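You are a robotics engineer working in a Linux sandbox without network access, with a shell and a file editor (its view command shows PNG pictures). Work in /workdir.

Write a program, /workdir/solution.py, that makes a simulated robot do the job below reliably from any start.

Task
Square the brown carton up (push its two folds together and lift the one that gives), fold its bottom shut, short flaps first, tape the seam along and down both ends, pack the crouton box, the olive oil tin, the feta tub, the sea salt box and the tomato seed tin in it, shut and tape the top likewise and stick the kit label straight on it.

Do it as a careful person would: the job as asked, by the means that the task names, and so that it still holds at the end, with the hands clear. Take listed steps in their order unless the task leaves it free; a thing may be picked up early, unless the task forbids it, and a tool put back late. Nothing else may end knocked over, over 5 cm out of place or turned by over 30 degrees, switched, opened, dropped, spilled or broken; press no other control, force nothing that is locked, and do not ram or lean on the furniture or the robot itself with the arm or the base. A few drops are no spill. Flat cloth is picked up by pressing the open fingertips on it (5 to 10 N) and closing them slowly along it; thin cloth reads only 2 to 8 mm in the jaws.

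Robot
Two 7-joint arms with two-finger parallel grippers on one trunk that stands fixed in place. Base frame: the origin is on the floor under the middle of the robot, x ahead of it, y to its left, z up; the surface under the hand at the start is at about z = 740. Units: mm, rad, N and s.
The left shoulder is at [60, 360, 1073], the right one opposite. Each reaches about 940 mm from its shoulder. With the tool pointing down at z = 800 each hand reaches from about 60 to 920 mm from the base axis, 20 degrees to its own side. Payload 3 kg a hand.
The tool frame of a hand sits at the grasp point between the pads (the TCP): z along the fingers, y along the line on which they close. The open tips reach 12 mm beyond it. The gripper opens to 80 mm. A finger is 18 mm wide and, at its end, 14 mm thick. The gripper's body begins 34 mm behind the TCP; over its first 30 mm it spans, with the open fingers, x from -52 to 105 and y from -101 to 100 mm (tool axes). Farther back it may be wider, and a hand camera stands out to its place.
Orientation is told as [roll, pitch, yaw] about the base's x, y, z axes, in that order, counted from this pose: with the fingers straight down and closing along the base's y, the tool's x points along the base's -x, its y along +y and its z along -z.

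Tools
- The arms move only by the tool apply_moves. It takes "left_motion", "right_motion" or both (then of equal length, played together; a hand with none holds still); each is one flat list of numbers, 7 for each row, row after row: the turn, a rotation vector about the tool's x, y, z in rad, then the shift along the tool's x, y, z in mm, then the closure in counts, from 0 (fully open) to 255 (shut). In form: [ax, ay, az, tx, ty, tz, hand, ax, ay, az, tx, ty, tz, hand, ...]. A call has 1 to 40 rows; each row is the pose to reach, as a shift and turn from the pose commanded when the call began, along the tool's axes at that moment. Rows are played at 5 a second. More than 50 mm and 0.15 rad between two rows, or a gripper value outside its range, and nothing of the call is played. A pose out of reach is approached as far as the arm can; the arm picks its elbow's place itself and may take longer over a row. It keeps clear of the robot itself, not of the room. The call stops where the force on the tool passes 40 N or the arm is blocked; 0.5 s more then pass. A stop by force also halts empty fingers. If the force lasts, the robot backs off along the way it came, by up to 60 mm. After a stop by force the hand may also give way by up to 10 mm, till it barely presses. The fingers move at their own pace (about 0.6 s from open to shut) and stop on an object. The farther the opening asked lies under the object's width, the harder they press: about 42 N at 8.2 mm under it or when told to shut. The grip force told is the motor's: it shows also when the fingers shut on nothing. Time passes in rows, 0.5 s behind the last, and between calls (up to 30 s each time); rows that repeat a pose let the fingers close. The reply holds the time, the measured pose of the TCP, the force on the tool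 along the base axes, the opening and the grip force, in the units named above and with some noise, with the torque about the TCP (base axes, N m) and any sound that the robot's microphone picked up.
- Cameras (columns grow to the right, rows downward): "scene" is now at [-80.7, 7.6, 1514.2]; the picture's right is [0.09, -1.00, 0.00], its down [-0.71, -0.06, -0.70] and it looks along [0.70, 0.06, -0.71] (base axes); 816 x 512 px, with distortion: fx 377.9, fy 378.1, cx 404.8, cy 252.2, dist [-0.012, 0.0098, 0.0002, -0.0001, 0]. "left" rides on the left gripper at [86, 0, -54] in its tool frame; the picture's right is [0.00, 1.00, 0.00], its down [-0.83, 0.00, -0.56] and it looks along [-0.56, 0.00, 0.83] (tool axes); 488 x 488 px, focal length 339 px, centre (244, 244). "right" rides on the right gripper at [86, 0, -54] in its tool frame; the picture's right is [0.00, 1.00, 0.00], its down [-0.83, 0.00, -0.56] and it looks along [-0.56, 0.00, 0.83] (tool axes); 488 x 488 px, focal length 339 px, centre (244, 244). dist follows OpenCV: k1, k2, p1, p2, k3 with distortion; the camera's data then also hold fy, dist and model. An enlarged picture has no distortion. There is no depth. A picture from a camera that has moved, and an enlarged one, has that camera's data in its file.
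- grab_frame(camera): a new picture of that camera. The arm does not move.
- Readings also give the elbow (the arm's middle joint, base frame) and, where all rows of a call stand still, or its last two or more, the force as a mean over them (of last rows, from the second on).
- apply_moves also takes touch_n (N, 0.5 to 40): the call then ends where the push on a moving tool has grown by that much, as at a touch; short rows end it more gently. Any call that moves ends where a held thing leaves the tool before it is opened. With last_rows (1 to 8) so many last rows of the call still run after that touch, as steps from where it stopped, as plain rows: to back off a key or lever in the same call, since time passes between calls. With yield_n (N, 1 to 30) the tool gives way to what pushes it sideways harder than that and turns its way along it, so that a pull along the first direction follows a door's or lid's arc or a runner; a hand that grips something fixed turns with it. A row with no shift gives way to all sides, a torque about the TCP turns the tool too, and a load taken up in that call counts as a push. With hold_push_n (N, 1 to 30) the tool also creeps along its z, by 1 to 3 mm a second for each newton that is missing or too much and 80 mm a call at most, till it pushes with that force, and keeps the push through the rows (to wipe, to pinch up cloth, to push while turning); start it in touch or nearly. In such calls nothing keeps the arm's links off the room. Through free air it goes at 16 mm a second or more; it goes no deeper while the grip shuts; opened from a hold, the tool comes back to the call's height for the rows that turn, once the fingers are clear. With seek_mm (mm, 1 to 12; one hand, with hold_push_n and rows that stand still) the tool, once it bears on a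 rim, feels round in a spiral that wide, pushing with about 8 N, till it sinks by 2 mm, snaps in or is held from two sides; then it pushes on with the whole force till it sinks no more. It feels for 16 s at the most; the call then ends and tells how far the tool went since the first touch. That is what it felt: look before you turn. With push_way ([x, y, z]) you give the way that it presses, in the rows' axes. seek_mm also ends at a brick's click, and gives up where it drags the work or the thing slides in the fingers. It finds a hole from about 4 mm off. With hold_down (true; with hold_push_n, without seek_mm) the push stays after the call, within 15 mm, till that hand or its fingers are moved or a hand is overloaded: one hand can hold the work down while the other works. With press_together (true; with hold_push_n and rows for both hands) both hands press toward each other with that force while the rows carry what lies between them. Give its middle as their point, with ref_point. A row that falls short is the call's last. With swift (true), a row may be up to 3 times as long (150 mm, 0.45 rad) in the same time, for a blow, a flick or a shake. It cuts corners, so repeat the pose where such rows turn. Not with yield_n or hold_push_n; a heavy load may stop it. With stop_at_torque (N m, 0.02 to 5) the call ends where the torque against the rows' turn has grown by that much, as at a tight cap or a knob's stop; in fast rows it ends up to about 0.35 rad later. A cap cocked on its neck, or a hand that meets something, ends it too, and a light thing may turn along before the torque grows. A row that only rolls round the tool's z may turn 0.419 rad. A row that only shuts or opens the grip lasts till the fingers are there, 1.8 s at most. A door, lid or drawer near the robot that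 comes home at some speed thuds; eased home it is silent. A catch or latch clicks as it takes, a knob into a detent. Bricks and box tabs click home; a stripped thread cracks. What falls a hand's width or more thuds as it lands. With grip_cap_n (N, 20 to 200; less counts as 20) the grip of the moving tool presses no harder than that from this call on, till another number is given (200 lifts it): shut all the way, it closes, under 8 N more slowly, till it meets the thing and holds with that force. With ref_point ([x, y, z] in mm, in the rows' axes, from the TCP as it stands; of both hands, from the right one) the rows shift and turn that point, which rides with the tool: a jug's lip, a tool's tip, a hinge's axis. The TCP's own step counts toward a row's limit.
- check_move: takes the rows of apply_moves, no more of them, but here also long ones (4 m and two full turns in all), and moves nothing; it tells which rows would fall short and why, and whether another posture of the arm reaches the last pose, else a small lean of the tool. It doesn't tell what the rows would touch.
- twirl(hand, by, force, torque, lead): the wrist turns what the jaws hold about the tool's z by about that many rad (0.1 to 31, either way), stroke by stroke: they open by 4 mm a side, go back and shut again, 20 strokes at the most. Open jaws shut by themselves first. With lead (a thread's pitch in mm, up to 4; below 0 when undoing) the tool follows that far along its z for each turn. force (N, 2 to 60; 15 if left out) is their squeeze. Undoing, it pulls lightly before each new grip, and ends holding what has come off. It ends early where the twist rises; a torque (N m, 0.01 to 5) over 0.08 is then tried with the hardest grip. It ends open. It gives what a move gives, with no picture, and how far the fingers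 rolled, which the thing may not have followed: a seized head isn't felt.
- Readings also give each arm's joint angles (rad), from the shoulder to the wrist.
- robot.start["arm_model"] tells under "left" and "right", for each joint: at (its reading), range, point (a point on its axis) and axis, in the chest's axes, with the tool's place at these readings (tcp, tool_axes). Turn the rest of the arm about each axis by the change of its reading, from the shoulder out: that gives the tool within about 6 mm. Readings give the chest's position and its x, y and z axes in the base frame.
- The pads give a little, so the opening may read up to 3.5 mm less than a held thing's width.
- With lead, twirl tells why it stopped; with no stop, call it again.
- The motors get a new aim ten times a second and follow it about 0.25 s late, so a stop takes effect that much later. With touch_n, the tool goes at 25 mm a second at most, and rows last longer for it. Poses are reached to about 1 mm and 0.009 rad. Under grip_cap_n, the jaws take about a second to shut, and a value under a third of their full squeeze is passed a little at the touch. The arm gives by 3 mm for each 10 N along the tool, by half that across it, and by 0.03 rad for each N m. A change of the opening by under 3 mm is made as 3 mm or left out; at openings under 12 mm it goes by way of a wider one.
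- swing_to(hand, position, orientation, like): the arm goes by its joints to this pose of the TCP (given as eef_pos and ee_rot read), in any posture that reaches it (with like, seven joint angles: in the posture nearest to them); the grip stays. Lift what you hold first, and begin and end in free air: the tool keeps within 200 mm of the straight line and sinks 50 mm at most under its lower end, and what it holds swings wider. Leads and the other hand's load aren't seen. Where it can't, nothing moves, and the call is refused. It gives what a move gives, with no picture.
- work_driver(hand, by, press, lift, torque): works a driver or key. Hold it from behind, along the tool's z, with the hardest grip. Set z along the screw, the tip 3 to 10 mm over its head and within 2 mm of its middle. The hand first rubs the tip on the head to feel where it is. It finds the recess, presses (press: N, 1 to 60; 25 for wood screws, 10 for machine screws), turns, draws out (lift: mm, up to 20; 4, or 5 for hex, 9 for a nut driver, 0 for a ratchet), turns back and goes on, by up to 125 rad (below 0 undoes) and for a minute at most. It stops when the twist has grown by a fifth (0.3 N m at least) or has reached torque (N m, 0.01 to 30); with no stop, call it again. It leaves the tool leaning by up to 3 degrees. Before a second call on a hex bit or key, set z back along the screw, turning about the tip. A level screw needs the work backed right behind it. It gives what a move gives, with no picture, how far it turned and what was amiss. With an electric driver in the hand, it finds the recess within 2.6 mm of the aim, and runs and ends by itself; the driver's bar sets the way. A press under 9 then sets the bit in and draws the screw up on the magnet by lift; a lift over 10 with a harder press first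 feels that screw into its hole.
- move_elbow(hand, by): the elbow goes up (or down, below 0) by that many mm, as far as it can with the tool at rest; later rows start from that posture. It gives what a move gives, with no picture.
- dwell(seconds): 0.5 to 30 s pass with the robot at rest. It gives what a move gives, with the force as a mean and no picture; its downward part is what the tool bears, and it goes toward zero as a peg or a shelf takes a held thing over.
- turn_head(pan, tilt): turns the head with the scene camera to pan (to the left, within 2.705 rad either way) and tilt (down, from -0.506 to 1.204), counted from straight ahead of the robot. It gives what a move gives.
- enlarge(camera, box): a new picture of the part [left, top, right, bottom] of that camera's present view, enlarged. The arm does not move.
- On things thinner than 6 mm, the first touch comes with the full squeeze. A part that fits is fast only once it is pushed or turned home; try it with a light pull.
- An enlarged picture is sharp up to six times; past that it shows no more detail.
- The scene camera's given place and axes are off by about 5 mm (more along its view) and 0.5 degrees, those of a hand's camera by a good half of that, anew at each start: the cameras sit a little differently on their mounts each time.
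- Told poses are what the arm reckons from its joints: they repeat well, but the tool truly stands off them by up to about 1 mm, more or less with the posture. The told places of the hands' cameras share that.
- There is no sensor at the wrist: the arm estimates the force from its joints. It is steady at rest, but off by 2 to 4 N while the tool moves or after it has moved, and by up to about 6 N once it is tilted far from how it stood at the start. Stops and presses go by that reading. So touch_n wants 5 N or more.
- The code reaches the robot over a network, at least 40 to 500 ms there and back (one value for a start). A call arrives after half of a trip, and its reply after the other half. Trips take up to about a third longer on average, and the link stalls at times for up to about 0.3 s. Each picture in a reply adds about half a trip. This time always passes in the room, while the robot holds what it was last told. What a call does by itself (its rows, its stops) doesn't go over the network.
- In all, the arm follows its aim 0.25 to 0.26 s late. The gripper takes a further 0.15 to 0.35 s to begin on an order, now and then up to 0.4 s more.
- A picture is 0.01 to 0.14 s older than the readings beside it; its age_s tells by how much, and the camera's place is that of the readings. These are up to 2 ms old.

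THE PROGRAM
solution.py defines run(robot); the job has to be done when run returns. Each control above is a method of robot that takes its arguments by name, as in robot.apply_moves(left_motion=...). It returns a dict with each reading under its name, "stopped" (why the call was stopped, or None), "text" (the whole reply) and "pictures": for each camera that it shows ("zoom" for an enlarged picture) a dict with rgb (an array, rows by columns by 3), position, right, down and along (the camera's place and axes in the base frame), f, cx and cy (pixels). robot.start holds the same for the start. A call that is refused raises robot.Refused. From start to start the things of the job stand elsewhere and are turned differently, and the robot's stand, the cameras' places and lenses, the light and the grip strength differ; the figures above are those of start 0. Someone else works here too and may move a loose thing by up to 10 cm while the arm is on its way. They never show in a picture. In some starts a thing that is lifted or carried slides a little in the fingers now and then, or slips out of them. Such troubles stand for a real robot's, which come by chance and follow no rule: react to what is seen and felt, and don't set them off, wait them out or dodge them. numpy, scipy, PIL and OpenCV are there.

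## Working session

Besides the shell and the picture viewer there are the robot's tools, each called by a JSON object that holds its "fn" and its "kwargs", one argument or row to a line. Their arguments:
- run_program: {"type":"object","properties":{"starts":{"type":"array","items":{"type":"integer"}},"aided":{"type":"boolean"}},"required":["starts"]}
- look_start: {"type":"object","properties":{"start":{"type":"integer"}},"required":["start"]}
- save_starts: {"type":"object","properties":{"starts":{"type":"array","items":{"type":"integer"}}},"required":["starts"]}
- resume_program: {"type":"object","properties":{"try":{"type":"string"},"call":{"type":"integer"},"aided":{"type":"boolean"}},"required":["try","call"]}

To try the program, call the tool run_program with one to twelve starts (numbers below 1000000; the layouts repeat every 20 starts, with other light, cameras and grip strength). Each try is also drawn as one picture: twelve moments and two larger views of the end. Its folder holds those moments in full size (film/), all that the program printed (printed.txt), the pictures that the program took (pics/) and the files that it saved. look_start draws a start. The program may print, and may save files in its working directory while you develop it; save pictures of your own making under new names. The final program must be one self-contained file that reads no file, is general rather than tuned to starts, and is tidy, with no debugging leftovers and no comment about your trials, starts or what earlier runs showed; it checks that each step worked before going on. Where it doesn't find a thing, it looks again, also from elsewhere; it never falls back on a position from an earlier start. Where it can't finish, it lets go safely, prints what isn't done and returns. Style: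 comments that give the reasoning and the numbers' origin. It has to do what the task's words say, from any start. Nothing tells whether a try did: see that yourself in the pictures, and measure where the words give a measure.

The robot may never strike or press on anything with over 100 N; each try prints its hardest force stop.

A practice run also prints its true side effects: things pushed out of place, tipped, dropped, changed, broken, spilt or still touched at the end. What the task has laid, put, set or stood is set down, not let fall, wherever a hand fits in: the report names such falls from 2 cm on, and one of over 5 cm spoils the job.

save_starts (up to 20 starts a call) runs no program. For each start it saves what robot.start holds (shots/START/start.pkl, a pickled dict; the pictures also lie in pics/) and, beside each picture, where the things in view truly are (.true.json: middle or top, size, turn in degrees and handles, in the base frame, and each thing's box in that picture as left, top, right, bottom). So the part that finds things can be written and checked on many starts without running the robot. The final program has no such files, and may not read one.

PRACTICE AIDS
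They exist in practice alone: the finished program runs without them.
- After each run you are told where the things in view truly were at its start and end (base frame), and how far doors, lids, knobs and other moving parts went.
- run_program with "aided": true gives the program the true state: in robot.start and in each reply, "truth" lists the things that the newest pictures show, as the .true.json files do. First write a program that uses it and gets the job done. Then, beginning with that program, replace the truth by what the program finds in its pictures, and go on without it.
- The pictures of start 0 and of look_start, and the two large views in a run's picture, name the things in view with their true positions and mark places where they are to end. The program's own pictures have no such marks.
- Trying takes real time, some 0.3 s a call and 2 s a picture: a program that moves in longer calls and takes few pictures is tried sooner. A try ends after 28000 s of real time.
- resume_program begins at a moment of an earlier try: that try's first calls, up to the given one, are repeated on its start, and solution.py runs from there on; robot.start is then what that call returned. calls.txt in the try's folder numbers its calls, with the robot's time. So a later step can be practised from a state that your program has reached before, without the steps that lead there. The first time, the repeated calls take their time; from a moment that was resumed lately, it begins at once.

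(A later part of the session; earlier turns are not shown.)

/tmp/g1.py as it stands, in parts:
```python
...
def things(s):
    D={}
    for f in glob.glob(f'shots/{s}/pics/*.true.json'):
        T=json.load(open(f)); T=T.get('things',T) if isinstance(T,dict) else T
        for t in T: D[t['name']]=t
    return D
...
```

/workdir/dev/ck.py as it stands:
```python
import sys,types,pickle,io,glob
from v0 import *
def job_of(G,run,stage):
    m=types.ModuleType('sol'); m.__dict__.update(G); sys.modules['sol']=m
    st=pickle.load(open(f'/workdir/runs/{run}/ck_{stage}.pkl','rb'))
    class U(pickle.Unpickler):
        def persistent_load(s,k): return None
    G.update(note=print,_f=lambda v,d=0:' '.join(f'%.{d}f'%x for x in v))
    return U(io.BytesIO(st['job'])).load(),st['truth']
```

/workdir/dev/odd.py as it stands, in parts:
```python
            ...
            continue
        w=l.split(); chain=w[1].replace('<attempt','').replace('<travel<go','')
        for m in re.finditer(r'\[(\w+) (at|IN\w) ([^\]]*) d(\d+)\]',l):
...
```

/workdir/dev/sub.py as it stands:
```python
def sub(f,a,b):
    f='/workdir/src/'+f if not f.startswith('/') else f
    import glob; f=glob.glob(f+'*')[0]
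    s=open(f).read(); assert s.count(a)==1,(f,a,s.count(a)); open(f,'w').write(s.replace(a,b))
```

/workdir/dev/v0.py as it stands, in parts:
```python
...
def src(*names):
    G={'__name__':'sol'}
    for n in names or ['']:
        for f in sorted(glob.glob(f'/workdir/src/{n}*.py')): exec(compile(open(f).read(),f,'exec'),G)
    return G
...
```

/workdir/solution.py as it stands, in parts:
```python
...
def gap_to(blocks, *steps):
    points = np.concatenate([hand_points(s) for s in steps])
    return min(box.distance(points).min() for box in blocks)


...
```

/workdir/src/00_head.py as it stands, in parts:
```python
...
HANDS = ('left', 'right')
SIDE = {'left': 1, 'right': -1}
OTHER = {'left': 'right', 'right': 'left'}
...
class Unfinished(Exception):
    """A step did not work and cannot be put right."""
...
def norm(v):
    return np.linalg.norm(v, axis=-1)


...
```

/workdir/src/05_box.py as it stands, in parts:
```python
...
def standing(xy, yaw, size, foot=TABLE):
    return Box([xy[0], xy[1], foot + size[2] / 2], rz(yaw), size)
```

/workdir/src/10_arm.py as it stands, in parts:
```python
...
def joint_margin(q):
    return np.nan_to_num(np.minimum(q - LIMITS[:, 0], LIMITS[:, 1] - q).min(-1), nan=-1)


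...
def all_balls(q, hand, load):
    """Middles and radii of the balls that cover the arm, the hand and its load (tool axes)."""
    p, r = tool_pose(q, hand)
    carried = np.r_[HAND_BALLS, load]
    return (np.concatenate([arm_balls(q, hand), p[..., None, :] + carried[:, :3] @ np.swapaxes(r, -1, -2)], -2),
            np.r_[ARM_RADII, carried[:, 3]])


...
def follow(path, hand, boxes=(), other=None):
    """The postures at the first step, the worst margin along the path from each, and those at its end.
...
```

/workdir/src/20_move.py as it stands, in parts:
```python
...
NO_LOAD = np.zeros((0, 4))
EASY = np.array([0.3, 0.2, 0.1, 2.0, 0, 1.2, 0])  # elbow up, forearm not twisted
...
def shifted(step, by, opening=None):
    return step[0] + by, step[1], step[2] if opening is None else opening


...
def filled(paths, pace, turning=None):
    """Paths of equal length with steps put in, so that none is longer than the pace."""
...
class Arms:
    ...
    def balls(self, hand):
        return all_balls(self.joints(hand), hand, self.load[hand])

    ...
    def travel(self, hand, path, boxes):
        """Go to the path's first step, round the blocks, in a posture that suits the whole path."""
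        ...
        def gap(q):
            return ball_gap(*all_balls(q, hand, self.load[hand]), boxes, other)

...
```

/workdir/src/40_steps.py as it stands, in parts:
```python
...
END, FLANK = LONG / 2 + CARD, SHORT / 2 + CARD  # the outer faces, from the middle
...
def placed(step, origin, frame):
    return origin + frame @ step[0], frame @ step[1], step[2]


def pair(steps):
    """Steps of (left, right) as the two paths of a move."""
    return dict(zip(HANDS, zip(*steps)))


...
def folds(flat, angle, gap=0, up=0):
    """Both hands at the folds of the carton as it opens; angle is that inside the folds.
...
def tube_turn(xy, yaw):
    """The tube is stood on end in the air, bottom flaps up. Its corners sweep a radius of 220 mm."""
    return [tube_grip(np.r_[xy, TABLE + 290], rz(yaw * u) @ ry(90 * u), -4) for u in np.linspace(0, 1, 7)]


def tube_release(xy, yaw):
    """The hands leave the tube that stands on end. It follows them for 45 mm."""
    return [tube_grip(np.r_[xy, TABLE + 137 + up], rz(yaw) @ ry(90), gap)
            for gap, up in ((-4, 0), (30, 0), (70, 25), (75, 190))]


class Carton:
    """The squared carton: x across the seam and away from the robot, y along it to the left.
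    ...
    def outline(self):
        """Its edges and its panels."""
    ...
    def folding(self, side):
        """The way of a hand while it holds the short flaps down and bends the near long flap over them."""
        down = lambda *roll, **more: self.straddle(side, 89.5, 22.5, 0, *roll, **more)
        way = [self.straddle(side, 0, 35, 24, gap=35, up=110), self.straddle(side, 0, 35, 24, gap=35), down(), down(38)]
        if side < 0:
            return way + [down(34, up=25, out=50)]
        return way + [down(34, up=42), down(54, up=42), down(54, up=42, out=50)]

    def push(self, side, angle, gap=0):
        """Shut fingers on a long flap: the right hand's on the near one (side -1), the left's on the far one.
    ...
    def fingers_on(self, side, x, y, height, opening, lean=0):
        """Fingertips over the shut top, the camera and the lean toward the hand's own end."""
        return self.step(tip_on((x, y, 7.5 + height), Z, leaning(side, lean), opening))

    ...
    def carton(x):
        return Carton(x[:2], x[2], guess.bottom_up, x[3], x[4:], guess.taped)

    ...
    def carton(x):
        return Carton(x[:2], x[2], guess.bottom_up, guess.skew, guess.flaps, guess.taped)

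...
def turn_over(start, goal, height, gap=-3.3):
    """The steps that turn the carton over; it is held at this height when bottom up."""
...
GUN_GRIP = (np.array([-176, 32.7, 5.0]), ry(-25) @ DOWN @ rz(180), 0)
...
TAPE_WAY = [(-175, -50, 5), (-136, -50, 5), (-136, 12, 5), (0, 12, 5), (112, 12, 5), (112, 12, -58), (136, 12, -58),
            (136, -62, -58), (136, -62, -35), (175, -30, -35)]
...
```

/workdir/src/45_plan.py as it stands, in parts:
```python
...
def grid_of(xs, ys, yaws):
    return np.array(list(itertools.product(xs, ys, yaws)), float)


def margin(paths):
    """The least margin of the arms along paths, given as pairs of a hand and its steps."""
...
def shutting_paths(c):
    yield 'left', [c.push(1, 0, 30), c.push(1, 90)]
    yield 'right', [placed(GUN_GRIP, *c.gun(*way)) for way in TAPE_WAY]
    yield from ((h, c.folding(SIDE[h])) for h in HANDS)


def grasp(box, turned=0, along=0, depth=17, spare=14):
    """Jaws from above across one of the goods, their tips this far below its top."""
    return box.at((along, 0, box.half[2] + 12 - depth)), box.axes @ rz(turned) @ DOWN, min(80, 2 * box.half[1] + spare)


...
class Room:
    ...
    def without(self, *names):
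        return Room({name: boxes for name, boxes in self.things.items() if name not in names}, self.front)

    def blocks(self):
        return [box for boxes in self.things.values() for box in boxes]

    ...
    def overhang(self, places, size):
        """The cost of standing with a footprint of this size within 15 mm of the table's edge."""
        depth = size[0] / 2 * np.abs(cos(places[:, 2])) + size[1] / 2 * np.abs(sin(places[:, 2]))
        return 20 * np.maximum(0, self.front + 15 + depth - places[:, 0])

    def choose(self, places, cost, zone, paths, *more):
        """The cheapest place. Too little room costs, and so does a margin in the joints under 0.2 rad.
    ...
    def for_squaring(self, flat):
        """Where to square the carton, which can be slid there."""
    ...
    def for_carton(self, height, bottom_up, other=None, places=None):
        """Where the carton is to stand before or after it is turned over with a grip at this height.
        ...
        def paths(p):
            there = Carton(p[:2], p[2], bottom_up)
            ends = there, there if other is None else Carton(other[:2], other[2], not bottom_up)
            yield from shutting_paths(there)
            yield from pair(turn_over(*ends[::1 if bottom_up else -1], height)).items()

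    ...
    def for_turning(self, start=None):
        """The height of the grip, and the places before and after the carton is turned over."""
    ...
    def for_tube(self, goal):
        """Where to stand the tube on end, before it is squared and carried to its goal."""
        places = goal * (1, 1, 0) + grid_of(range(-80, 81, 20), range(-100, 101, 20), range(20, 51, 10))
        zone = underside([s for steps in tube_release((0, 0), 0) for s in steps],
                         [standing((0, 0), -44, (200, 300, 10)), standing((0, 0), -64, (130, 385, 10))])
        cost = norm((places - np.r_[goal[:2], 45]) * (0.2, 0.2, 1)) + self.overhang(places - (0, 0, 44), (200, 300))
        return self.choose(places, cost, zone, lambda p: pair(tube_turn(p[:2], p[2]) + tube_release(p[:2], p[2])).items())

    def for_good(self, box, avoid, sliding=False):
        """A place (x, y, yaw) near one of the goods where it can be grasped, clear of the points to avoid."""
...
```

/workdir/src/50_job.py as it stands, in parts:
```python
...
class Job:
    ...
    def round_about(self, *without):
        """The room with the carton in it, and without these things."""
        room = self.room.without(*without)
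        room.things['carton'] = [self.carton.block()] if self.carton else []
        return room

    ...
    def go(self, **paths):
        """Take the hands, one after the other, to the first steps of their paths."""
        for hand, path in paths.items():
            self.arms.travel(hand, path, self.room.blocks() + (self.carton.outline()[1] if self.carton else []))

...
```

```bash
cd /workdir; cat > /tmp/t2.py <<'EOF'
exec(open('/tmp/t1.py').read().split('if 1:')[0])
for bu in (True,False):
    for yaw in (10,15,20,25,30):
        print(bu,yaw,'y=',list(range(-100,101,40)), 'push/foldL/foldR')
        for x in range(530,651,40):
            row=[]
            for y in range(-100,101,40):
                c=Carton((x,y),yaw,bu); p=list(shutting_paths(c))
                row.append('%5.2f/%5.2f/%5.2f'%tuple(margin([p[i]]) for i in (0,2,3)))
            print(x,' '.join(row))
c=Carton((609,25),23,True)
path=filled([c.folding(1)],80,.3)[0]
for n in range(1,len(path)+1):
    q,m,e=follow(path[:n],'left'); i=m.argmax(); print(n,path[n-1][0],m[i].round(2),q[i],e[i],joint_margin(e[i]).round(2))
EOF
time ./py /tmp/t2.py
```

```text
True 10 y= [-100, -60, -20, 20, 60, 100] push/foldL/foldR
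530  0.61/-0.00/ 0.41  0.64/ 0.10/ 0.42  0.65/ 0.17/ 0.44  0.67/ 0.15/ 0.46  0.68/ 0.20/ 0.47  0.69/ 0.16/ 0.48
570  0.50/ 0.04/ 0.45  0.55/ 0.28/ 0.47  0.58/ 0.24/ 0.49  0.61/ 0.32/ 0.50  0.62/ 0.32/ 0.52  0.64/ 0.34/ 0.53
610  0.21/ 0.12/ 0.48  0.36/ 0.20/ 0.48  0.44/ 0.33/ 0.52  0.49/ 0.36/ 0.54  0.52/ 0.39/ 0.56  0.55/ 0.43/ 0.57
650 -1.00/ 0.27/ 0.48 -0.34/ 0.31/ 0.53  0.04/ 0.35/ 0.55  0.21/ 0.40/ 0.57  0.30/ 0.44/ 0.59  0.36/ 0.47/ 0.60
True 15 y= [-100, -60, -20, 20, 60, 100] push/foldL/foldR
530  0.66/ 0.19/ 0.43  0.67/ 0.01/ 0.43  0.68/ 0.09/ 0.44  0.69/ 0.03/ 0.47  0.69/-0.05/ 0.49  0.68/ 0.13/ 0.52
570  0.58/ 0.19/ 0.45  0.61/ 0.00/ 0.47  0.63/ 0.18/ 0.49  0.64/ 0.22/ 0.51  0.65/ 0.20/ 0.54  0.66/ 0.24/ 0.56
610  0.41/ 0.22/ 0.47  0.49/ 0.05/ 0.47  0.53/ 0.22/ 0.52  0.56/ 0.28/ 0.54  0.58/ 0.32/ 0.57  0.59/ 0.36/ 0.58
650 -0.27/ 0.09/ 0.48  0.13/ 0.19/ 0.51  0.29/ 0.27/ 0.51  0.38/ 0.31/ 0.56  0.42/ 0.36/ 0.59  0.45/ 0.41/ 0.61
True 20 y= [-100, -60, -20, 20, 60, 100] push/foldL/foldR
530  0.69/ 0.17/ 0.45  0.69/ 0.12/ 0.44  0.69/ 0.06/ 0.45  0.70/-0.00/ 0.46  0.70/-0.08/ 0.48  0.67/-0.17/ 0.53
570  0.64/ 0.19/ 0.45  0.65/ 0.18/ 0.46  0.66/ 0.01/ 0.47  0.67/ 0.05/ 0.49  0.67/ 0.07/ 0.53  0.68/ 0.09/ 0.56
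610  0.54/ 0.23/ 0.45  0.58/ 0.19/ 0.46  0.60/ 0.18/ 0.47  0.61/ 0.24/ 0.53  0.62/ 0.20/ 0.55  0.62/ 0.28/ 0.58
650  0.22/ 0.24/ 0.44  0.38/ 0.23/ 0.47  0.45/ 0.09/ 0.50  0.49/ 0.19/ 0.53  0.51/ 0.30/ 0.54  0.53/ 0.33/ 0.57
True 25 y= [-100, -60, -20, 20, 60, 100] push/foldL/foldR
530  0.71/ 0.23/ 0.47  0.71/ 0.20/ 0.46  0.70/ 0.05/ 0.45  0.70/-0.04/ 0.46  0.69/ 0.03/ 0.48  0.66/-0.05/ 0.53
570  0.69/ 0.31/ 0.46  0.69/ 0.19/ 0.46  0.69/ 0.13/ 0.46  0.69/ 0.06/ 0.48  0.69/-0.01/ 0.49  0.69/-0.09/ 0.55
610  0.62/ 0.28/ 0.44  0.64/ 0.21/ 0.45  0.65/ 0.18/ 0.47  0.65/ 0.15/ 0.47  0.65/-0.07/ 0.53  0.66/ 0.17/ 0.55
650  0.46/ 0.29/ 0.41  0.52/ 0.25/ 0.42  0.55/ 0.19/ 0.45  0.57/ 0.16/ 0.48  0.58/ 0.10/ 0.50  0.59/ 0.24/ 0.53
True 30 y= [-100, -60, -20, 20, 60, 100] push/foldL/foldR
530  0.73/ 0.06/ 0.46  0.73/ 0.13/ 0.46  0.71/ 0.14/ 0.46  0.70/-0.06/ 0.46  0.68/-0.13/ 0.47  0.66/ 0.02/ 0.49
570  0.72/ 0.17/ 0.45  0.71/ 0.23/ 0.45  0.71/ 0.21/ 0.45  0.70/ 0.06/ 0.46  0.70/ 0.00/ 0.49  0.70/ 0.02/ 0.50
610  0.68/ 0.26/ 0.41  0.68/ 0.31/ 0.43  0.68/ 0.21/ 0.43  0.68/ 0.16/ 0.45  0.68/ 0.12/ 0.46  0.68/-0.02/ 0.51
650  0.59/ 0.35/ 0.34  0.62/ 0.29/ 0.36  0.63/ 0.23/ 0.38  0.63/ 0.18/ 0.40  0.63/ 0.12/ 0.44  0.63/ 0.03/ 0.47
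False 10 y= [-100, -60, -20, 20, 60, 100] push/foldL/foldR
530  0.65/ 0.16/ 0.44  0.66/ 0.10/ 0.42  0.67/ 0.02/ 0.43  0.67/ 0.16/ 0.47  0.68/ 0.20/ 0.47  0.68/ 0.23/ 0.47
570  0.57/ 0.04/ 0.47  0.60/ 0.12/ 0.47  0.62/ 0.17/ 0.49  0.63/ 0.24/ 0.51  0.64/ 0.30/ 0.52  0.65/ 0.35/ 0.52
610  0.39/ 0.18/ 0.50  0.48/ 0.25/ 0.51  0.52/ 0.28/ 0.52  0.55/ 0.32/ 0.55  0.57/ 0.37/ 0.56  0.58/ 0.41/ 0.56
650 -0.48/ 0.37/ 0.52  0.08/ 0.34/ 0.52  0.27/ 0.36/ 0.55  0.37/ 0.40/ 0.58  0.42/ 0.44/ 0.59  0.45/ 0.47/ 0.60
False 15 y= [-100, -60, -20, 20, 60, 100] push/foldL/foldR
530  0.68/ 0.18/ 0.48  0.68/ 0.10/ 0.46  0.68/ 0.04/ 0.45  0.68/ 0.01/ 0.49  0.69/-0.01/ 0.50  0.67/ 0.13/ 0.52
570  0.63/ 0.23/ 0.50  0.65/ 0.17/ 0.49  0.65/ 0.11/ 0.48  0.66/ 0.07/ 0.52  0.66/ 0.19/ 0.54  0.67/ 0.24/ 0.56
610  0.52/ 0.07/ 0.51  0.56/ 0.06/ 0.51  0.59/ 0.14/ 0.52  0.60/ 0.19/ 0.55  0.61/ 0.25/ 0.55  0.62/ 0.32/ 0.59
650  0.15/ 0.16/ 0.52  0.34/ 0.25/ 0.53  0.43/ 0.27/ 0.53  0.48/ 0.29/ 0.55  0.50/ 0.33/ 0.57  0.52/ 0.39/ 0.59
False 20 y= [-100, -60, -20, 20, 60, 100] push/foldL/foldR
530  0.71/ 0.26/ 0.50  0.70/ 0.15/ 0.49  0.70/ 0.05/ 0.48  0.70/ 0.00/ 0.49  0.69/-0.07/ 0.52  0.65/ 0.01/ 0.54
570  0.68/ 0.26/ 0.51  0.68/ 0.18/ 0.51  0.68/ 0.11/ 0.51  0.68/ 0.06/ 0.51  0.68/ 0.01/ 0.54  0.68/ 0.09/ 0.57
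610  0.61/ 0.30/ 0.52  0.63/ 0.22/ 0.52  0.64/ 0.19/ 0.52  0.64/ 0.12/ 0.53  0.64/ 0.12/ 0.55  0.65/ 0.18/ 0.59
650  0.42/ 0.05/ 0.51  0.50/ 0.03/ 0.52  0.54/ 0.13/ 0.52  0.56/ 0.21/ 0.54  0.57/ 0.22/ 0.56  0.58/ 0.27/ 0.59
False 25 y= [-100, -60, -20, 20, 60, 100] push/foldL/foldR
530  0.73/ 0.16/ 0.51  0.72/ 0.22/ 0.51  0.71/ 0.12/ 0.50  0.71/ 0.04/ 0.50  0.67/ 0.04/ 0.51  0.63/-0.04/ 0.53
570  0.71/ 0.25/ 0.52  0.71/ 0.26/ 0.51  0.70/ 0.16/ 0.52  0.70/ 0.05/ 0.52  0.69/-0.01/ 0.52  0.69/-0.00/ 0.54
610  0.67/ 0.34/ 0.50  0.67/ 0.28/ 0.51  0.67/ 0.21/ 0.51  0.67/ 0.14/ 0.53  0.67/ 0.09/ 0.53  0.67/ 0.09/ 0.56
650  0.57/ 0.01/ 0.48  0.60/ 0.32/ 0.49  0.61/ 0.20/ 0.50  0.62/ 0.21/ 0.52  0.62/ 0.16/ 0.54  0.62/ 0.17/ 0.56
False 30 y= [-100, -60, -20, 20, 60, 100] push/foldL/foldR
530  0.74/-0.00/ 0.52  0.73/ 0.07/ 0.52  0.73/ 0.15/ 0.52  0.70/ 0.06/ 0.51  0.65/-0.03/ 0.52  0.61/ 0.06/ 0.53
570  0.73/ 0.09/ 0.51  0.73/ 0.16/ 0.51  0.72/ 0.24/ 0.51  0.71/ 0.15/ 0.52  0.70/ 0.04/ 0.52  0.70/ 0.03/ 0.53
610  0.71/ 0.17/ 0.48  0.71/ 0.25/ 0.50  0.70/ 0.28/ 0.50  0.70/ 0.19/ 0.50  0.69/ 0.09/ 0.52  0.69/ 0.04/ 0.53
650  0.66/ 0.05/ 0.42  0.67/ 0.33/ 0.45  0.67/ 0.31/ 0.46  0.67/ 0.24/ 0.47  0.66/ 0.18/ 0.49  0.66/ 0.13/ 0.51
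1 [ 461.48  150.52 1080.73] 0.31 [-2.05  0.62  2.45  2.73  1.46  0.38  1.02] [-2.05  0.62  2.45  2.73  1.46  0.38  1.02] 0.31
2 [ 461.48  150.52 1025.73] 0.31 [-2.05  0.62  2.45  2.73  1.46  0.38  1.02] [-1.94  0.51  2.3   2.72  1.68  0.44  0.73] 0.32
3 [461.48 150.52 970.73] 0.29 [ 0.07 -0.48  0.21  2.73  1.68  0.86  1.02] [ 0.05 -0.18  0.22  2.74  1.91  0.88  0.62] 0.3
4 [488.27  87.39 939.42] 0.24 [-1.4   1.05  1.91  2.38  2.62 -0.31 -0.5 ] [-1.05  0.98  1.47  2.36  2.48  0.04 -0.52] 0.38
5 [490.83  88.48 938.87] 0.24 [-1.4   1.05  1.91  2.38  2.62 -0.31 -0.5 ] [-1.03  1.18  1.48  2.28  2.46 -0.14 -0.43] 0.4
6 [493.39  89.56 938.32] 0.24 [-1.4   1.05  1.91  2.38  2.62 -0.31 -0.5 ] [-1.02  1.35  1.49  2.18  2.49 -0.29 -0.37] 0.29
7 [495.94  90.65 937.76] 0.17 [-1.41  1.04  1.91  2.38  2.66 -0.31 -0.54] [-0.99  1.48  1.47  2.09  2.59 -0.41 -0.36] 0.17
8 [516.82  99.51 973.01] 0.13 [-1.41  1.03  1.9   2.37  2.7  -0.3  -0.58] [-0.99  1.41  1.53  2.04  2.64 -0.45 -0.4 ] 0.13
9 [523.33 102.27 966.61] 0.06 [-1.41  1.02  1.88  2.37  2.77 -0.3  -0.66] [-0.95  1.47  1.48  1.94  2.79 -0.52 -0.45] 0.06
10 [529.84 105.04 960.2 ] -0.02 [-1.41  1.02  1.88  2.37  2.77 -0.3  -0.66] [-0.93  1.55  1.46  1.86  2.85 -0.6  -0.41] -0.02
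11 [510.3  151.06 960.2 ] -0.02 [ 0.07 -0.48  0.21  2.73  1.68  0.86  1.02] [-0.08  0.16  0.16  2.45  1.52  1.28  1.54] 0.54
real	0m8.134s
user	0m8.252s
sys	0m0.065s
```

```bash
cd /workdir; cat > /tmp/e.py <<'EOF'
from sub import sub
sub('45_', '''def margin(paths):
    """The least margin of the arms along paths, given as pairs of a hand and its steps."""
    least = 1
    for hand, path in paths:
        least = min(least, follow(filled([path], 80, 0.3)[0], hand)[1].max(initial=-1))
        if least < 0:
            break
    return least


def shutting_paths(c):
    yield 'left', [c.push(1, 0, 30), c.push(1, 90)]
    yield 'right', [placed(GUN_GRIP, *c.gun(*way)) for way in TAPE_WAY]
    yield from ((h, c.folding(SIDE[h])) for h in HANDS)
''', '''def margin(other=None, **paths):
    """The least margin of the arms along their paths, each in its best posture."""
    return min(follow(filled([path], 80, 0.3)[0], hand, (), other)[1].max(initial=-1) for hand, path in paths.items())


def taping_margin(c):
    """The margin of the arms in taping. It is least where they cross, as the tape goes down the left end."""
    run = [placed(GUN_GRIP, *c.gun(*way)) for way in TAPE_WAY]
    first, worst, _ = follow(filled([run], 80, 0.3)[0], 'right')
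    if worst.max(initial=-1) < 0:
        return -1
    crossing = follow(filled([run[:7]], 80, 0.3)[0], 'right')[2][posture_worth(first, worst).argmax()]
    # The robot keeps its arms some 8 mm further apart than their balls are.
    return min(worst.max(), margin(all_balls(crossing, 'right', NO_LOAD), left=[c.steadying(70), c.steadying(-8)]) - 0.08)
''')
sub('45_', '''    def choose(self, places, cost, zone, paths, *more):''', '''    def choose(self, places, cost, zone, margin_at, *more):''')
sub('45_', '''        best, least = None, np.inf
        for i in np.argsort(cost)[:150]:
            if cost[i] >= least:
                break
            m = margin(paths(places[i]))
            if m > 0.03 and cost[i] + 600 * max(0, 0.2 - m) < least:
                best, least = i, cost[i] + 600 * max(0, 0.2 - m)
        if best is None:
            raise Unfinished('there is no room on the table to work in')
''', '''        best, least = None, np.inf
        for i in np.argsort(cost)[:150]:
            if cost[i] >= least:
                break
            least, best = min((least, best), (cost[i] + np.interp(margin_at(places[i]), (-1, 0, 0.1, 0.2), (3000, 400, 60, 0)), i))
''')
sub('45_', '''lambda p: pair([folds(p, angle) for angle in (2, 55, 90, 126)]).items(),''', '''lambda p: margin(**pair([folds(p, angle) for angle in (2, 55, 90, 126)])),''')
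sub('45_', '''    def for_carton(self, height, bottom_up, other=None, places=None):
        """Where the carton is to stand before or after it is turned over with a grip at this height.

        other: its place at the other end of the turn, if that is known.
        """
        if places is None:
            places = grid_of(range(470, 691, 20), range(-240, 141, 20), range(0, 31, 5))
        c = Carton((0, 0), 0, bottom_up)
''', '''    def for_carton(self, height, bottom_up, other=None, fixed=None):
        """Where the carton is to stand before or after it is turned over with a grip at this height.

        other: its place at the other end of the turn, if that is known. fixed: it stands there, taped.
        """
        places = grid_of(range(490, 691, 20), range(-160, 121, 20), range(10, 36, 5)) if fixed is None else fixed[None]
        c = Carton((0, 0), 0, bottom_up)
''')
sub('45_', '''        def paths(p):
            there = Carton(p[:2], p[2], bottom_up)
            ends = there, there if other is None else Carton(other[:2], other[2], not bottom_up)
            yield from shutting_paths(there)
            yield from pair(turn_over(*ends[::1 if bottom_up else -1], height)).items()

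        # The arms have most freedom with the carton about here.
        cost = norm((places - (575, -60, 18)) * (0.25, 0.1, 1.5)) + self.overhang(places, (2 * FLANK, 2 * END))
        return self.choose(places, cost, zone, paths, folding, taping)
''', '''        def margin_at(p):
            there = Carton(p[:2], p[2], bottom_up)
            ends = there, there if other is None else Carton(other[:2], other[2], not bottom_up)
            least = 1 if fixed is not None else taping_margin(there)
            return least if least < 0 else min(least, margin(**pair(turn_over(*ends[::1 if bottom_up else -1], height))))

        # The arms have most freedom with the carton about here.
        cost = norm((places - (595, -10, 22)) * (0.25, 0.2, 1.5)) + self.overhang(places, (2 * FLANK, 2 * END))
        return self.choose(places, cost, zone, margin_at, *(folding, taping) * (fixed is None))
''')
sub('45_', "after.place, None if start is None else start[None])", "after.place, start)")
sub('45_', "lambda p: pair(tube_turn(p[:2], p[2]) + tube_release(p[:2], p[2])).items())", "lambda p: margin(**pair(tube_turn(p[:2], p[2]) + tube_release(p[:2], p[2]))))")
sub('55_', "margin([(hand, [shifted(path[0], 70 * Z)] + path)])", "margin(**{hand: [shifted(path[0], 70 * Z)] + path})")
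sub('60_', "margin(way.items())", "margin(**way)")
sub('40_', '''    def gun(self, y, height, angle):''', '''    def steadying(self, height):
        """The left hand on the far flap, beyond the reach of the gun as it goes down the left end."""
        return self.fingers_on(1, 45, -50, height, 17)

    def gun(self, y, height, angle):''')
sub('67_', "holds = [c.fingers_on(1, 45, -50, height, 17) for height in (70, 0)]\n    job.go(left=holds)", "holds = [c.steadying(height) for height in (70, 0, -8)]\n    job.go(left=holds)")
sub('10_', '''def route(start''', '''def posture_worth(q, margin):
    return np.minimum(margin, 0.3) + 2 * np.minimum(margin, 0.15) - 0.04 * norm(q - EASY)


def route(start''')
sub('10_', '''SHOULDER = np.array(''', '''EASY = np.array([0.3, 0.2, 0.1, 2.0, 0, 1.2, 0])  # elbow up, forearm not twisted
SHOULDER = np.array(''')
sub('20_', '''EASY = np.array([0.3, 0.2, 0.1, 2.0, 0, 1.2, 0])  # elbow up, forearm not twisted
''', '')
sub('20_', '''    def travel(self, hand, path, boxes):
        """Go to the path's first step, round the blocks, in a posture that suits the whole path."""
        other = self.balls(OTHER[hand])
        q, margin, _ = follow(filled([path], 60, 0.25)[0], hand, boxes)
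''', '''    def travel(self, hand, path, boxes, alone):
        """Go to the path's first step, round the blocks, in a posture that suits the whole path.

        alone: the other arm stays where it is while this one is on the path.
        """
        other = self.balls(OTHER[hand])
        q, margin, _ = follow(filled([path], 60, 0.25)[0], hand, boxes, other if alone else None)
''')
sub('20_', '''        worth = np.minimum(margin, gap(q) / 50 + 0.1)
        worth = np.minimum(worth, 0.3) + 2 * np.minimum(worth, 0.15) - 0.04 * norm(q - EASY)
''', '''        worth = posture_worth(q, np.minimum(margin, gap(q) / 50 + 0.1))
''')
sub('50_', "self.arms.travel(hand, path, self.room.blocks() + (self.carton.outline()[1] if self.carton else []))", "self.arms.travel(hand, path, self.room.blocks() + (self.carton.outline()[1] if self.carton else []), len(paths) == 1)")
EOF
./py /tmp/e.py; grep -n "margin(" src/*.py | grep -v "def \|joint_margin" | cut -c1-150; cat > dev/plan_all.py <<'EOF'
from ck import *
import time,os
G=src(); globals().update(G); f=lambda v:' '.join('%.0f'%x for x in v)
for s in map(int,sys.argv[1:]):
    run=[r for r in sorted(glob.glob(f'/workdir/runs/0[78]*_start{s}')) if os.path.exists(r+'/ck_square_up.pkl')][-1].split('/')[-1]
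    job,T=job_of(G,run,'square_up'); t=time.time()
    flat, room = job.seen['flat carton'], job.room.without('flat carton')
    sq = room.for_squaring(flat); room = room.without(*sq.hinder)
    h, before, after = room.for_turning()
    tube = room.without(*before.hinder, *after.hinder).for_tube(before.place)
    print(s,h,*[f'[{f(c.place)}] {c.cost:.0f} {[n.split()[-2] for n in c.hinder] or ""}' for c in (sq,before,after,tube)],'tm %.2f %.2f'%tuple(taping_margin(Carton(c.place[:2],c.place[2],b)) for c,b in ((before,True),(after,False))),'%.0fs'%(time.time()-t),flush=True)
EOF
(./py dev/plan_all.py 0 1 2 3 4 5 6 7 8 9 > /tmp/p1.txt 2>&1 &) ; ./py dev/plan_all.py 10 11 12 13 14 15 16 17 18 19 > /tmp/p2.txt 2>&1; sleep 20; cat /tmp/p1.txt /tmp/p2.txt
```

```text
src/45_plan.py:39:    return min(worst.max(), margin(all_balls(crossing, 'right', NO_LOAD), left=[c.steadying(70), c.steadying(-8)]) - 0.08)
src/45_plan.py:123:                             lambda p: margin(**pair([folds(p, angle) for angle in (2, 55, 90, 126)])),
src/45_plan.py:147:            least = 1 if fixed is not None else taping_margin(there)
src/45_plan.py:148:            return least if least < 0 else min(least, margin(**pair(turn_over(*ends[::1 if bottom_up else -1], height))))
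src/45_plan.py:169:        return self.choose(places, cost, zone, lambda p: margin(**pair(tube_turn(p[:2], p[2]) + tube_release(p[:2], p[2]))))
src/55_goods.py:32:        return min(gap_to(blocks, *path), 14) + 25 * min(margin(**{hand: [shifted(path[0], 70 * Z)] + path}), 0.4)
src/60_erect.py:15:        return (min(margin(**way), 0.2) + min(gap_to(job.blocks('flat carton'), *way['left'], *way['right']), 14) / 50
0 850 [601 32 8] 66  [590 0 25] 5  [610 0 20] 5  [550 -40 40] 14  tm 0.24 0.20 7s
1 850 [547 32 0] 41  [570 60 15] 19  [550 20 25] 35  [510 0 30] 25  tm 0.23 0.16 21s
2 850 [528 -30 0] 148 ['crouton'] [590 20 20] 7  [530 60 30] 37  [550 20 30] 17  tm 0.21 0.18 19s
3 850 [440 -35 18] 145  [570 20 30] 15  [570 20 30] 21  [550 -80 40] 21  tm 0.21 0.19 15s
4 880 [439 -100 8] 189  [530 -80 30] 34  [490 20 25] 436 ['feta', 'crouton'] [490 -120 30] 19  tm 0.20 0.09 31s
5 850 [510 33 -8] 82  [550 80 20] 21  [530 80 15] 40  [530 40 30] 17  tm 0.23 0.18 14s
6 850 [518 88 8] 265 ['crouton', 'salt'] [590 0 25] 5  [610 0 20] 5  [570 0 30] 16  tm 0.24 0.20 10s
7 850 [496 101 0] 154 ['crouton'] [590 20 25] 8  [570 60 25] 16  [590 20 30] 15  tm 0.23 0.20 7s
8 850 [553 -81 0] 39  [550 -80 35] 31  [610 -20 25] 6  [550 -80 40] 5  tm 0.22 0.21 23s
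9 850 [555 110 8] 143 ['crouton'] [570 60 25] 16  [550 120 25] 33  [530 40 30] 17  tm 0.25 0.19 9s
10 865 [622 -200 0] 270 ['feta', 'seed'] [590 0 25] 5  [610 0 20] 105 ['oil'] [550 -40 40] 212  tm 0.24 0.20 21s
11 850 [340 0 0] 455  [510 -60 30] 32  [510 20 25] 106  [470 -40 30] 48  tm 0.19 0.12 22s
12 850 [659 -29 0] 42  [590 -20 25] 17  [610 -20 25] 6  [590 -20 30] 15  tm 0.18 0.21 10s
13 850 [530 -80 0] 171 ['salt'] [590 0 20] 22  [510 40 25] 156 ['crouton'] [550 -20 30] 17  tm 0.17 0.15 40s
14 850 [458 56 -8] 361 ['crouton'] [530 -60 35] 27  [550 20 25] 35  [490 -60 30] 37  tm 0.21 0.16 50s
15 850 [526 -66 0] 65  [630 40 15] 17  [650 -20 25] 15  [610 40 30] 16  tm 0.32 0.24 8s
16 850 [589 -25 4] 59  [590 -20 25] 16  [610 -20 20] 7  [590 -20 30] 15  tm 0.18 0.20 10s
17 850 [542 -14 0] 152 ['feta'] [590 0 25] 5  [610 0 20] 5  [590 0 30] 15  tm 0.24 0.20 9s
18 850 [589 40 8] 150 ['crouton'] [610 0 25] 6  [590 20 25] 8  [590 0 30] 16  tm 0.22 0.20 8s
19 850 [520 119 0] 16  [590 40 25] 11  [630 40 25] 16  [570 40 30] 16  tm 0.26 0.25 7s
```

```bash
cd /workdir; cat > /tmp/t3.py <<'EOF'
from ck import *
G=src(); globals().update(G); np.set_printoptions(precision=1,suppress=True,linewidth=200)
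job,T=job_of(G,'080_start13','square_up')
for n,bs in job.room.things.items(): print(n,[(b.centre,round(b.yaw()),2*b.half) for b in bs][:2])
n='sea salt box'; b=job.seen[n]
def gaps(b):
    for t in (0,180): print(t,{k:round(gap_to(v,grasp(b,t))) for k,v in job.room.things.items() if k!=n and gap_to(v,grasp(b,t))<30}, margin(left=[grasp(b,t)]))
gaps(b); p=job.round_about(n).for_good(b,job.clutter,True); print(p)
b=standing(p,p[2],2*b.half); gaps(b); print(job.round_about(n).for_good(b,job.clutter,True))
EOF
./py /tmp/t3.py; grep -n "^# plan" runs/077_start13/log.txt; grep -c draw_out runs/077_start13/log.txt; grep -o "\[salt [^]]*\]" runs/077_start13/log.txt | head -8
```

```text
flat carton [(array([469.5, -79.7, 746.5]), 0, array([275., 413.,  13.]))]
tape gun [(array([ 534.5, -394.2,  769. ]), 2, array([101.,  42.,  50.])), (array([ 534.5, -394.2,  769. ]), 47, array([101.,  42.,  50.]))]
kit label [(array([603.8, 250.2, 814.5]), 0, array([116.,  78.,   3.])), (array([629.8, 250.2, 777.5]), 0, array([118., 120.,  75.]))]
crouton box [(array([373.8, 187.5, 760. ]), 36, array([100.,  54.,  40.]))]
olive oil tin [(array([361.5, 344. , 756. ]), 123, array([90., 50., 32.]))]
feta tub [(array([463.8, 367.9, 758. ]), 8, array([70., 52., 36.]))]
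sea salt box [(array([512.1, 193.9, 756. ]), 99, array([70., 46., 32.]))]
tomato seed tin [(array([ 401.9, -552.3,  751. ]), -8, array([60., 42., 22.]))]
leaflet [(array([ 868.2, -108.4,  847.1]), 0, array([120., 420., 297.]))]
0 {'kit label': -14, 'crouton box': 21} 0.7363392252155557
180 {'kit label': -14, 'crouton box': 21} 0.7343017892502623
[452.1 268.9  99.2]
0 {'kit label': 0, 'crouton box': 14} 0.5013355978233256
180 {'kit label': 0, 'crouton box': 14} 0.5072212528727866
[452.1 268.9  99.2]
27:# plan [470 -80 0] 100 {'crouton box'} [570 -120 20] 7  [570 -120 20] 7  [530 -120 40] 9  flat 470 -80 0
0
[salt at 513 194 756 y99 t0]
```

View /workdir/runs/080_start13/f0126_fail.png

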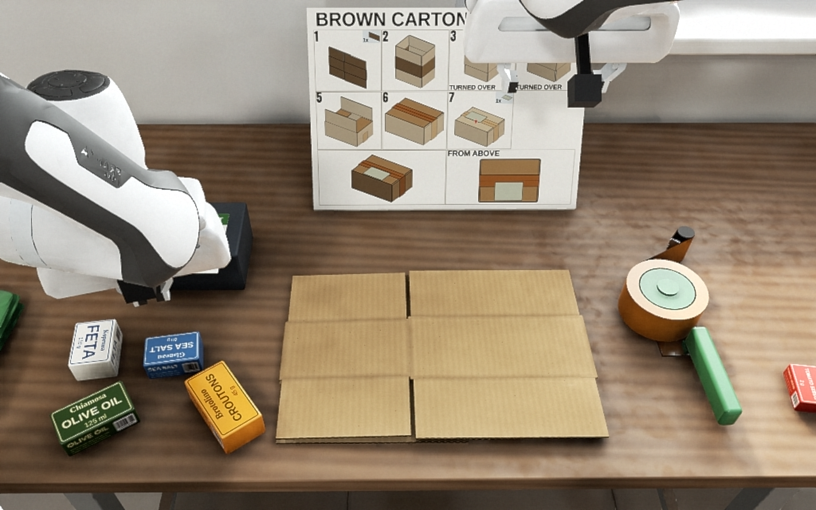

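```bash
cd /workdir; grep -H "left the tool" runs/0[678]*/log.txt | grep -v AGAIN | cut -c1-330 | sed -E 's/runs\///; s/\/log.txt//; s/<attempt//g; s/ F [-0-9 ]+ o/ o/g'; cat src/75_label.py
```

```text
070_start1:164 swing<travel<go<come_to_carton<lay_tape<tape<tape_bottom t325.0 l:505 139 1088 o80 r:636 -343 1035 o0 heard: thud STOP stopped (right hand): the held thing left the tool; the commanded pose is now the measured one [brown at 494 -59 876 y-61 t90 d10]
070_start1:# FAILED in tape_bottom call 164 Stopped('stopped (right hand): the held thing left the tool; the commanded pose is now the measured one') ['tape_bottom:2041', 'tape:2030', 'lay_tape:1959', 'come_to_carton:1622', 'go:1541', 'travel:483', 'swing:460']
075_start5:499 move<nudge<take_gun<tape<tape_top t1089.7 l:517 267 1004 o80 r:597 -287 804 o0 STOP stopped in row 4 (right hand): the held thing left the tool; the commanded pose is now the measured one [tape INr 15 -16 46 -70 2 6 y6 t0]
075_start5:# FAILED in tape_top call 499 Stopped('stopped in row 4 (right hand): the held thing left the tool; the commanded pose is now the measured one') ['tape_top:2066', 'tape:2045', 'take_gun:1948', 'nudge:445', 'move:409']
076_start1:386 move<ease<lift<pick<put_in<pack t818.8 l:516 469 910 o41 r:380 -540 1100 o80 heard: thud STOP stopped in row 4 (left hand): the held thing left the tool; the commanded pose is now the measured one [salt at 516 452 756 y134 t0]
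076_start1:664 swing<travel<go<put_gun_back<tape<tape_top t1402.9 l:378 540 1100 o80 r:441 -305 883 o0 STOP stopped (right hand): the held thing left the tool; the commanded pose is now the measured one [brown at 662 -13 792 y-66 t90 d5] [crouton at 565 42 767 y-156 t0 d4] [feta at
076_start5:141 move<nudge<take_gun<lay_tape<tape<tape_bottom t324.4 l:515 228 1088 o80 r:596 -288 883 o0 STOP stopped in row 5 (right hand): the held thing left the tool; the commanded pose is now the measured one [tape at 643 -289 769 y3 t0]
076_start9:180 move<nudge<take_gun<lay_tape<tape<tape_bottom t332.0 l:525 256 1088 o80 r:514 -255 804 o0 STOP stopped in row 4 (right hand): the held thing left the tool; the commanded pose is now the measured one [tape INr 15 -17 46 -70 2 6 y25 t0]
076_start9:577 move<nudge<take_gun<lay_tape<tape<tape_top t1049.3 l:527 299 1003 o80 r:515 -254 878 o0 STOP stopped in row 4 (right hand): the held thing left the tool; the commanded pose is now the measured one [tape at 526 -254 769 y24 t0]
077_start15:169 swing<travel<go<come_to_carton<lay_tape<tape<tape_bottom t339.7 l:466 115 1088 o80 r:643 -272 1015 o0 heard: thud STOP stopped (right hand): the held thing left the tool; the commanded pose is now the measured one


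# ---------------------------------------------------------------------------------------------
# The label

def take_label(job):
    arms = job.arms

    def grip(away=0, up=0):
        label = job.seen['kit label']
        return shifted(label_grip(label, 28), rz(label[2]) @ (-away, 0, up))

    for _ in range(5):
        job.go(left=[grip(60, 90), grip(25), grip(), grip(-10, 130)])
        if job.look('kit label', ['left']) > 25:
            continue
        arms.move(20, left=[grip(30, 25), grip(30, 5)])
        # The label's end sticks where it first meets the lower finger: 16 mm from its tip.
        arms.move(5, left=[grip(30, -14), grip(-1, -14), grip()])
        arms.jaws(cap=200, left=0)
        arms.move(6, left=[shifted(grip(-away, up), 0, 0) for away, up in ((0, 20), (10, 60), (10, 130))])
        arms.ease(25, left=[shifted(grip(60, 140), 0, 0)])
        # The jaws cannot feel a label; but it must be gone from the feeder.
        area = near(job.seen['kit label'], 110)
        if find_label([job.eyes.hand('left'), job.eyes.scene(area)], area) is None:
            job.room.things['feeder'] = job.room.things['kit label'][1:]
            job.hold('left', 'kit label', None, [(0, 0, 40, 42), (0, 0, 85, 42)])
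            return
        arms.jaws(left=28)
    raise Unfinished('cannot pick up the label')


def lay_label(job):
    arms = job.arms
    job.stand_by('right')
    if 'left' not in job.held:
        take_label(job)
    c = job.come_to_carton(lambda c: {'left': [c.label(0, 50), c.label(0), c.label(85.5, away=40)]})
    arms.move(left=[c.label(0, 8)])
    arms.ease(5, left=[c.label(0, -1), c.label(55, -1), c.label(68, -1)])
    arms.move(CREEP, touch=6, left=[c.label(85.5, -0.5)])
    note('laid', _f(arms.force('left') @ c.frame), arms.heard[-60:])  # DEV


def leave_label(job):
    """The glue also sticks to the lower finger, so the right hand holds the label down while that leaves."""
    arms, c = job.arms, job.carton
    holds = [c.fingers_on(-1, -42, -42, height, 30, 42) for height in (70, 0)]
    job.go(right=holds)
    arms.move(20, right=[shifted(holds[1], 10 * Z)])
    arms.move(CREEP, right=[shifted(holds[1], 3 * Z)])
    arms.press(8, 10, right=-Z)
    job.let_go('left', 12)
    arms.ease(5, left=[back(arms.aim['left'], 40)])
    arms.ease(FAST, left=[shifted(arms.aim['left'], c.frame @ (0, 80, 100))])
    arms.nudge(right=20 * Z)


def rub_label(job):
    """Press the label on all along, and see that it lies flat and straight."""
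    arms, c = job.arms, job.carton
    job.stand_by('left')
    if arms.aim['right'][0][2] > c.origin[2] + 100:
        job.go(right=[c.fingers_on(-1, -42, y, height, 30) for y, height in ((-43, 60), (43, 0))])
    for y in (-43, -14, 14, 43):
        arms.move(20, right=[c.fingers_on(-1, -42, y, height, 30) for height in (25, 10)])
        arms.move(CREEP, right=[c.fingers_on(-1, -42, y, 2, 30)])
        arms.press(8, 8, right=-Z)
        arms.nudge(right=22 * Z)
    arms.nudge(FAST, right=80 * Z)
    c = job.look_at_carton(c, (7, 4, 1, 0))
    x, quality = fit(lambda x: (c.at(LABEL_EDGES @ rz(x[2] - 90).T + (x[0], x[1], 8)), []), (-42, 0, 0), (7, 12, 5), job.views)
    t = _P.truth['kit label']; note('label', _f(x, 1), 'q%.2f' % quality, 'true', _f((np.array(t['centre']) - c.origin) @ c.frame, 1), round(t['yaw'] - c.yaw + 90, 1), t['tilt'])  # DEV
    if quality < 0.5 or abs(x[2]) > 5:
        raise Unfinished('the label does not lie flat and straight on the carton')


def stick_label(job):
    for step in (lay_label, leave_label, rub_label):
        job.attempt(step)
    job.stand_by(*HANDS)
```

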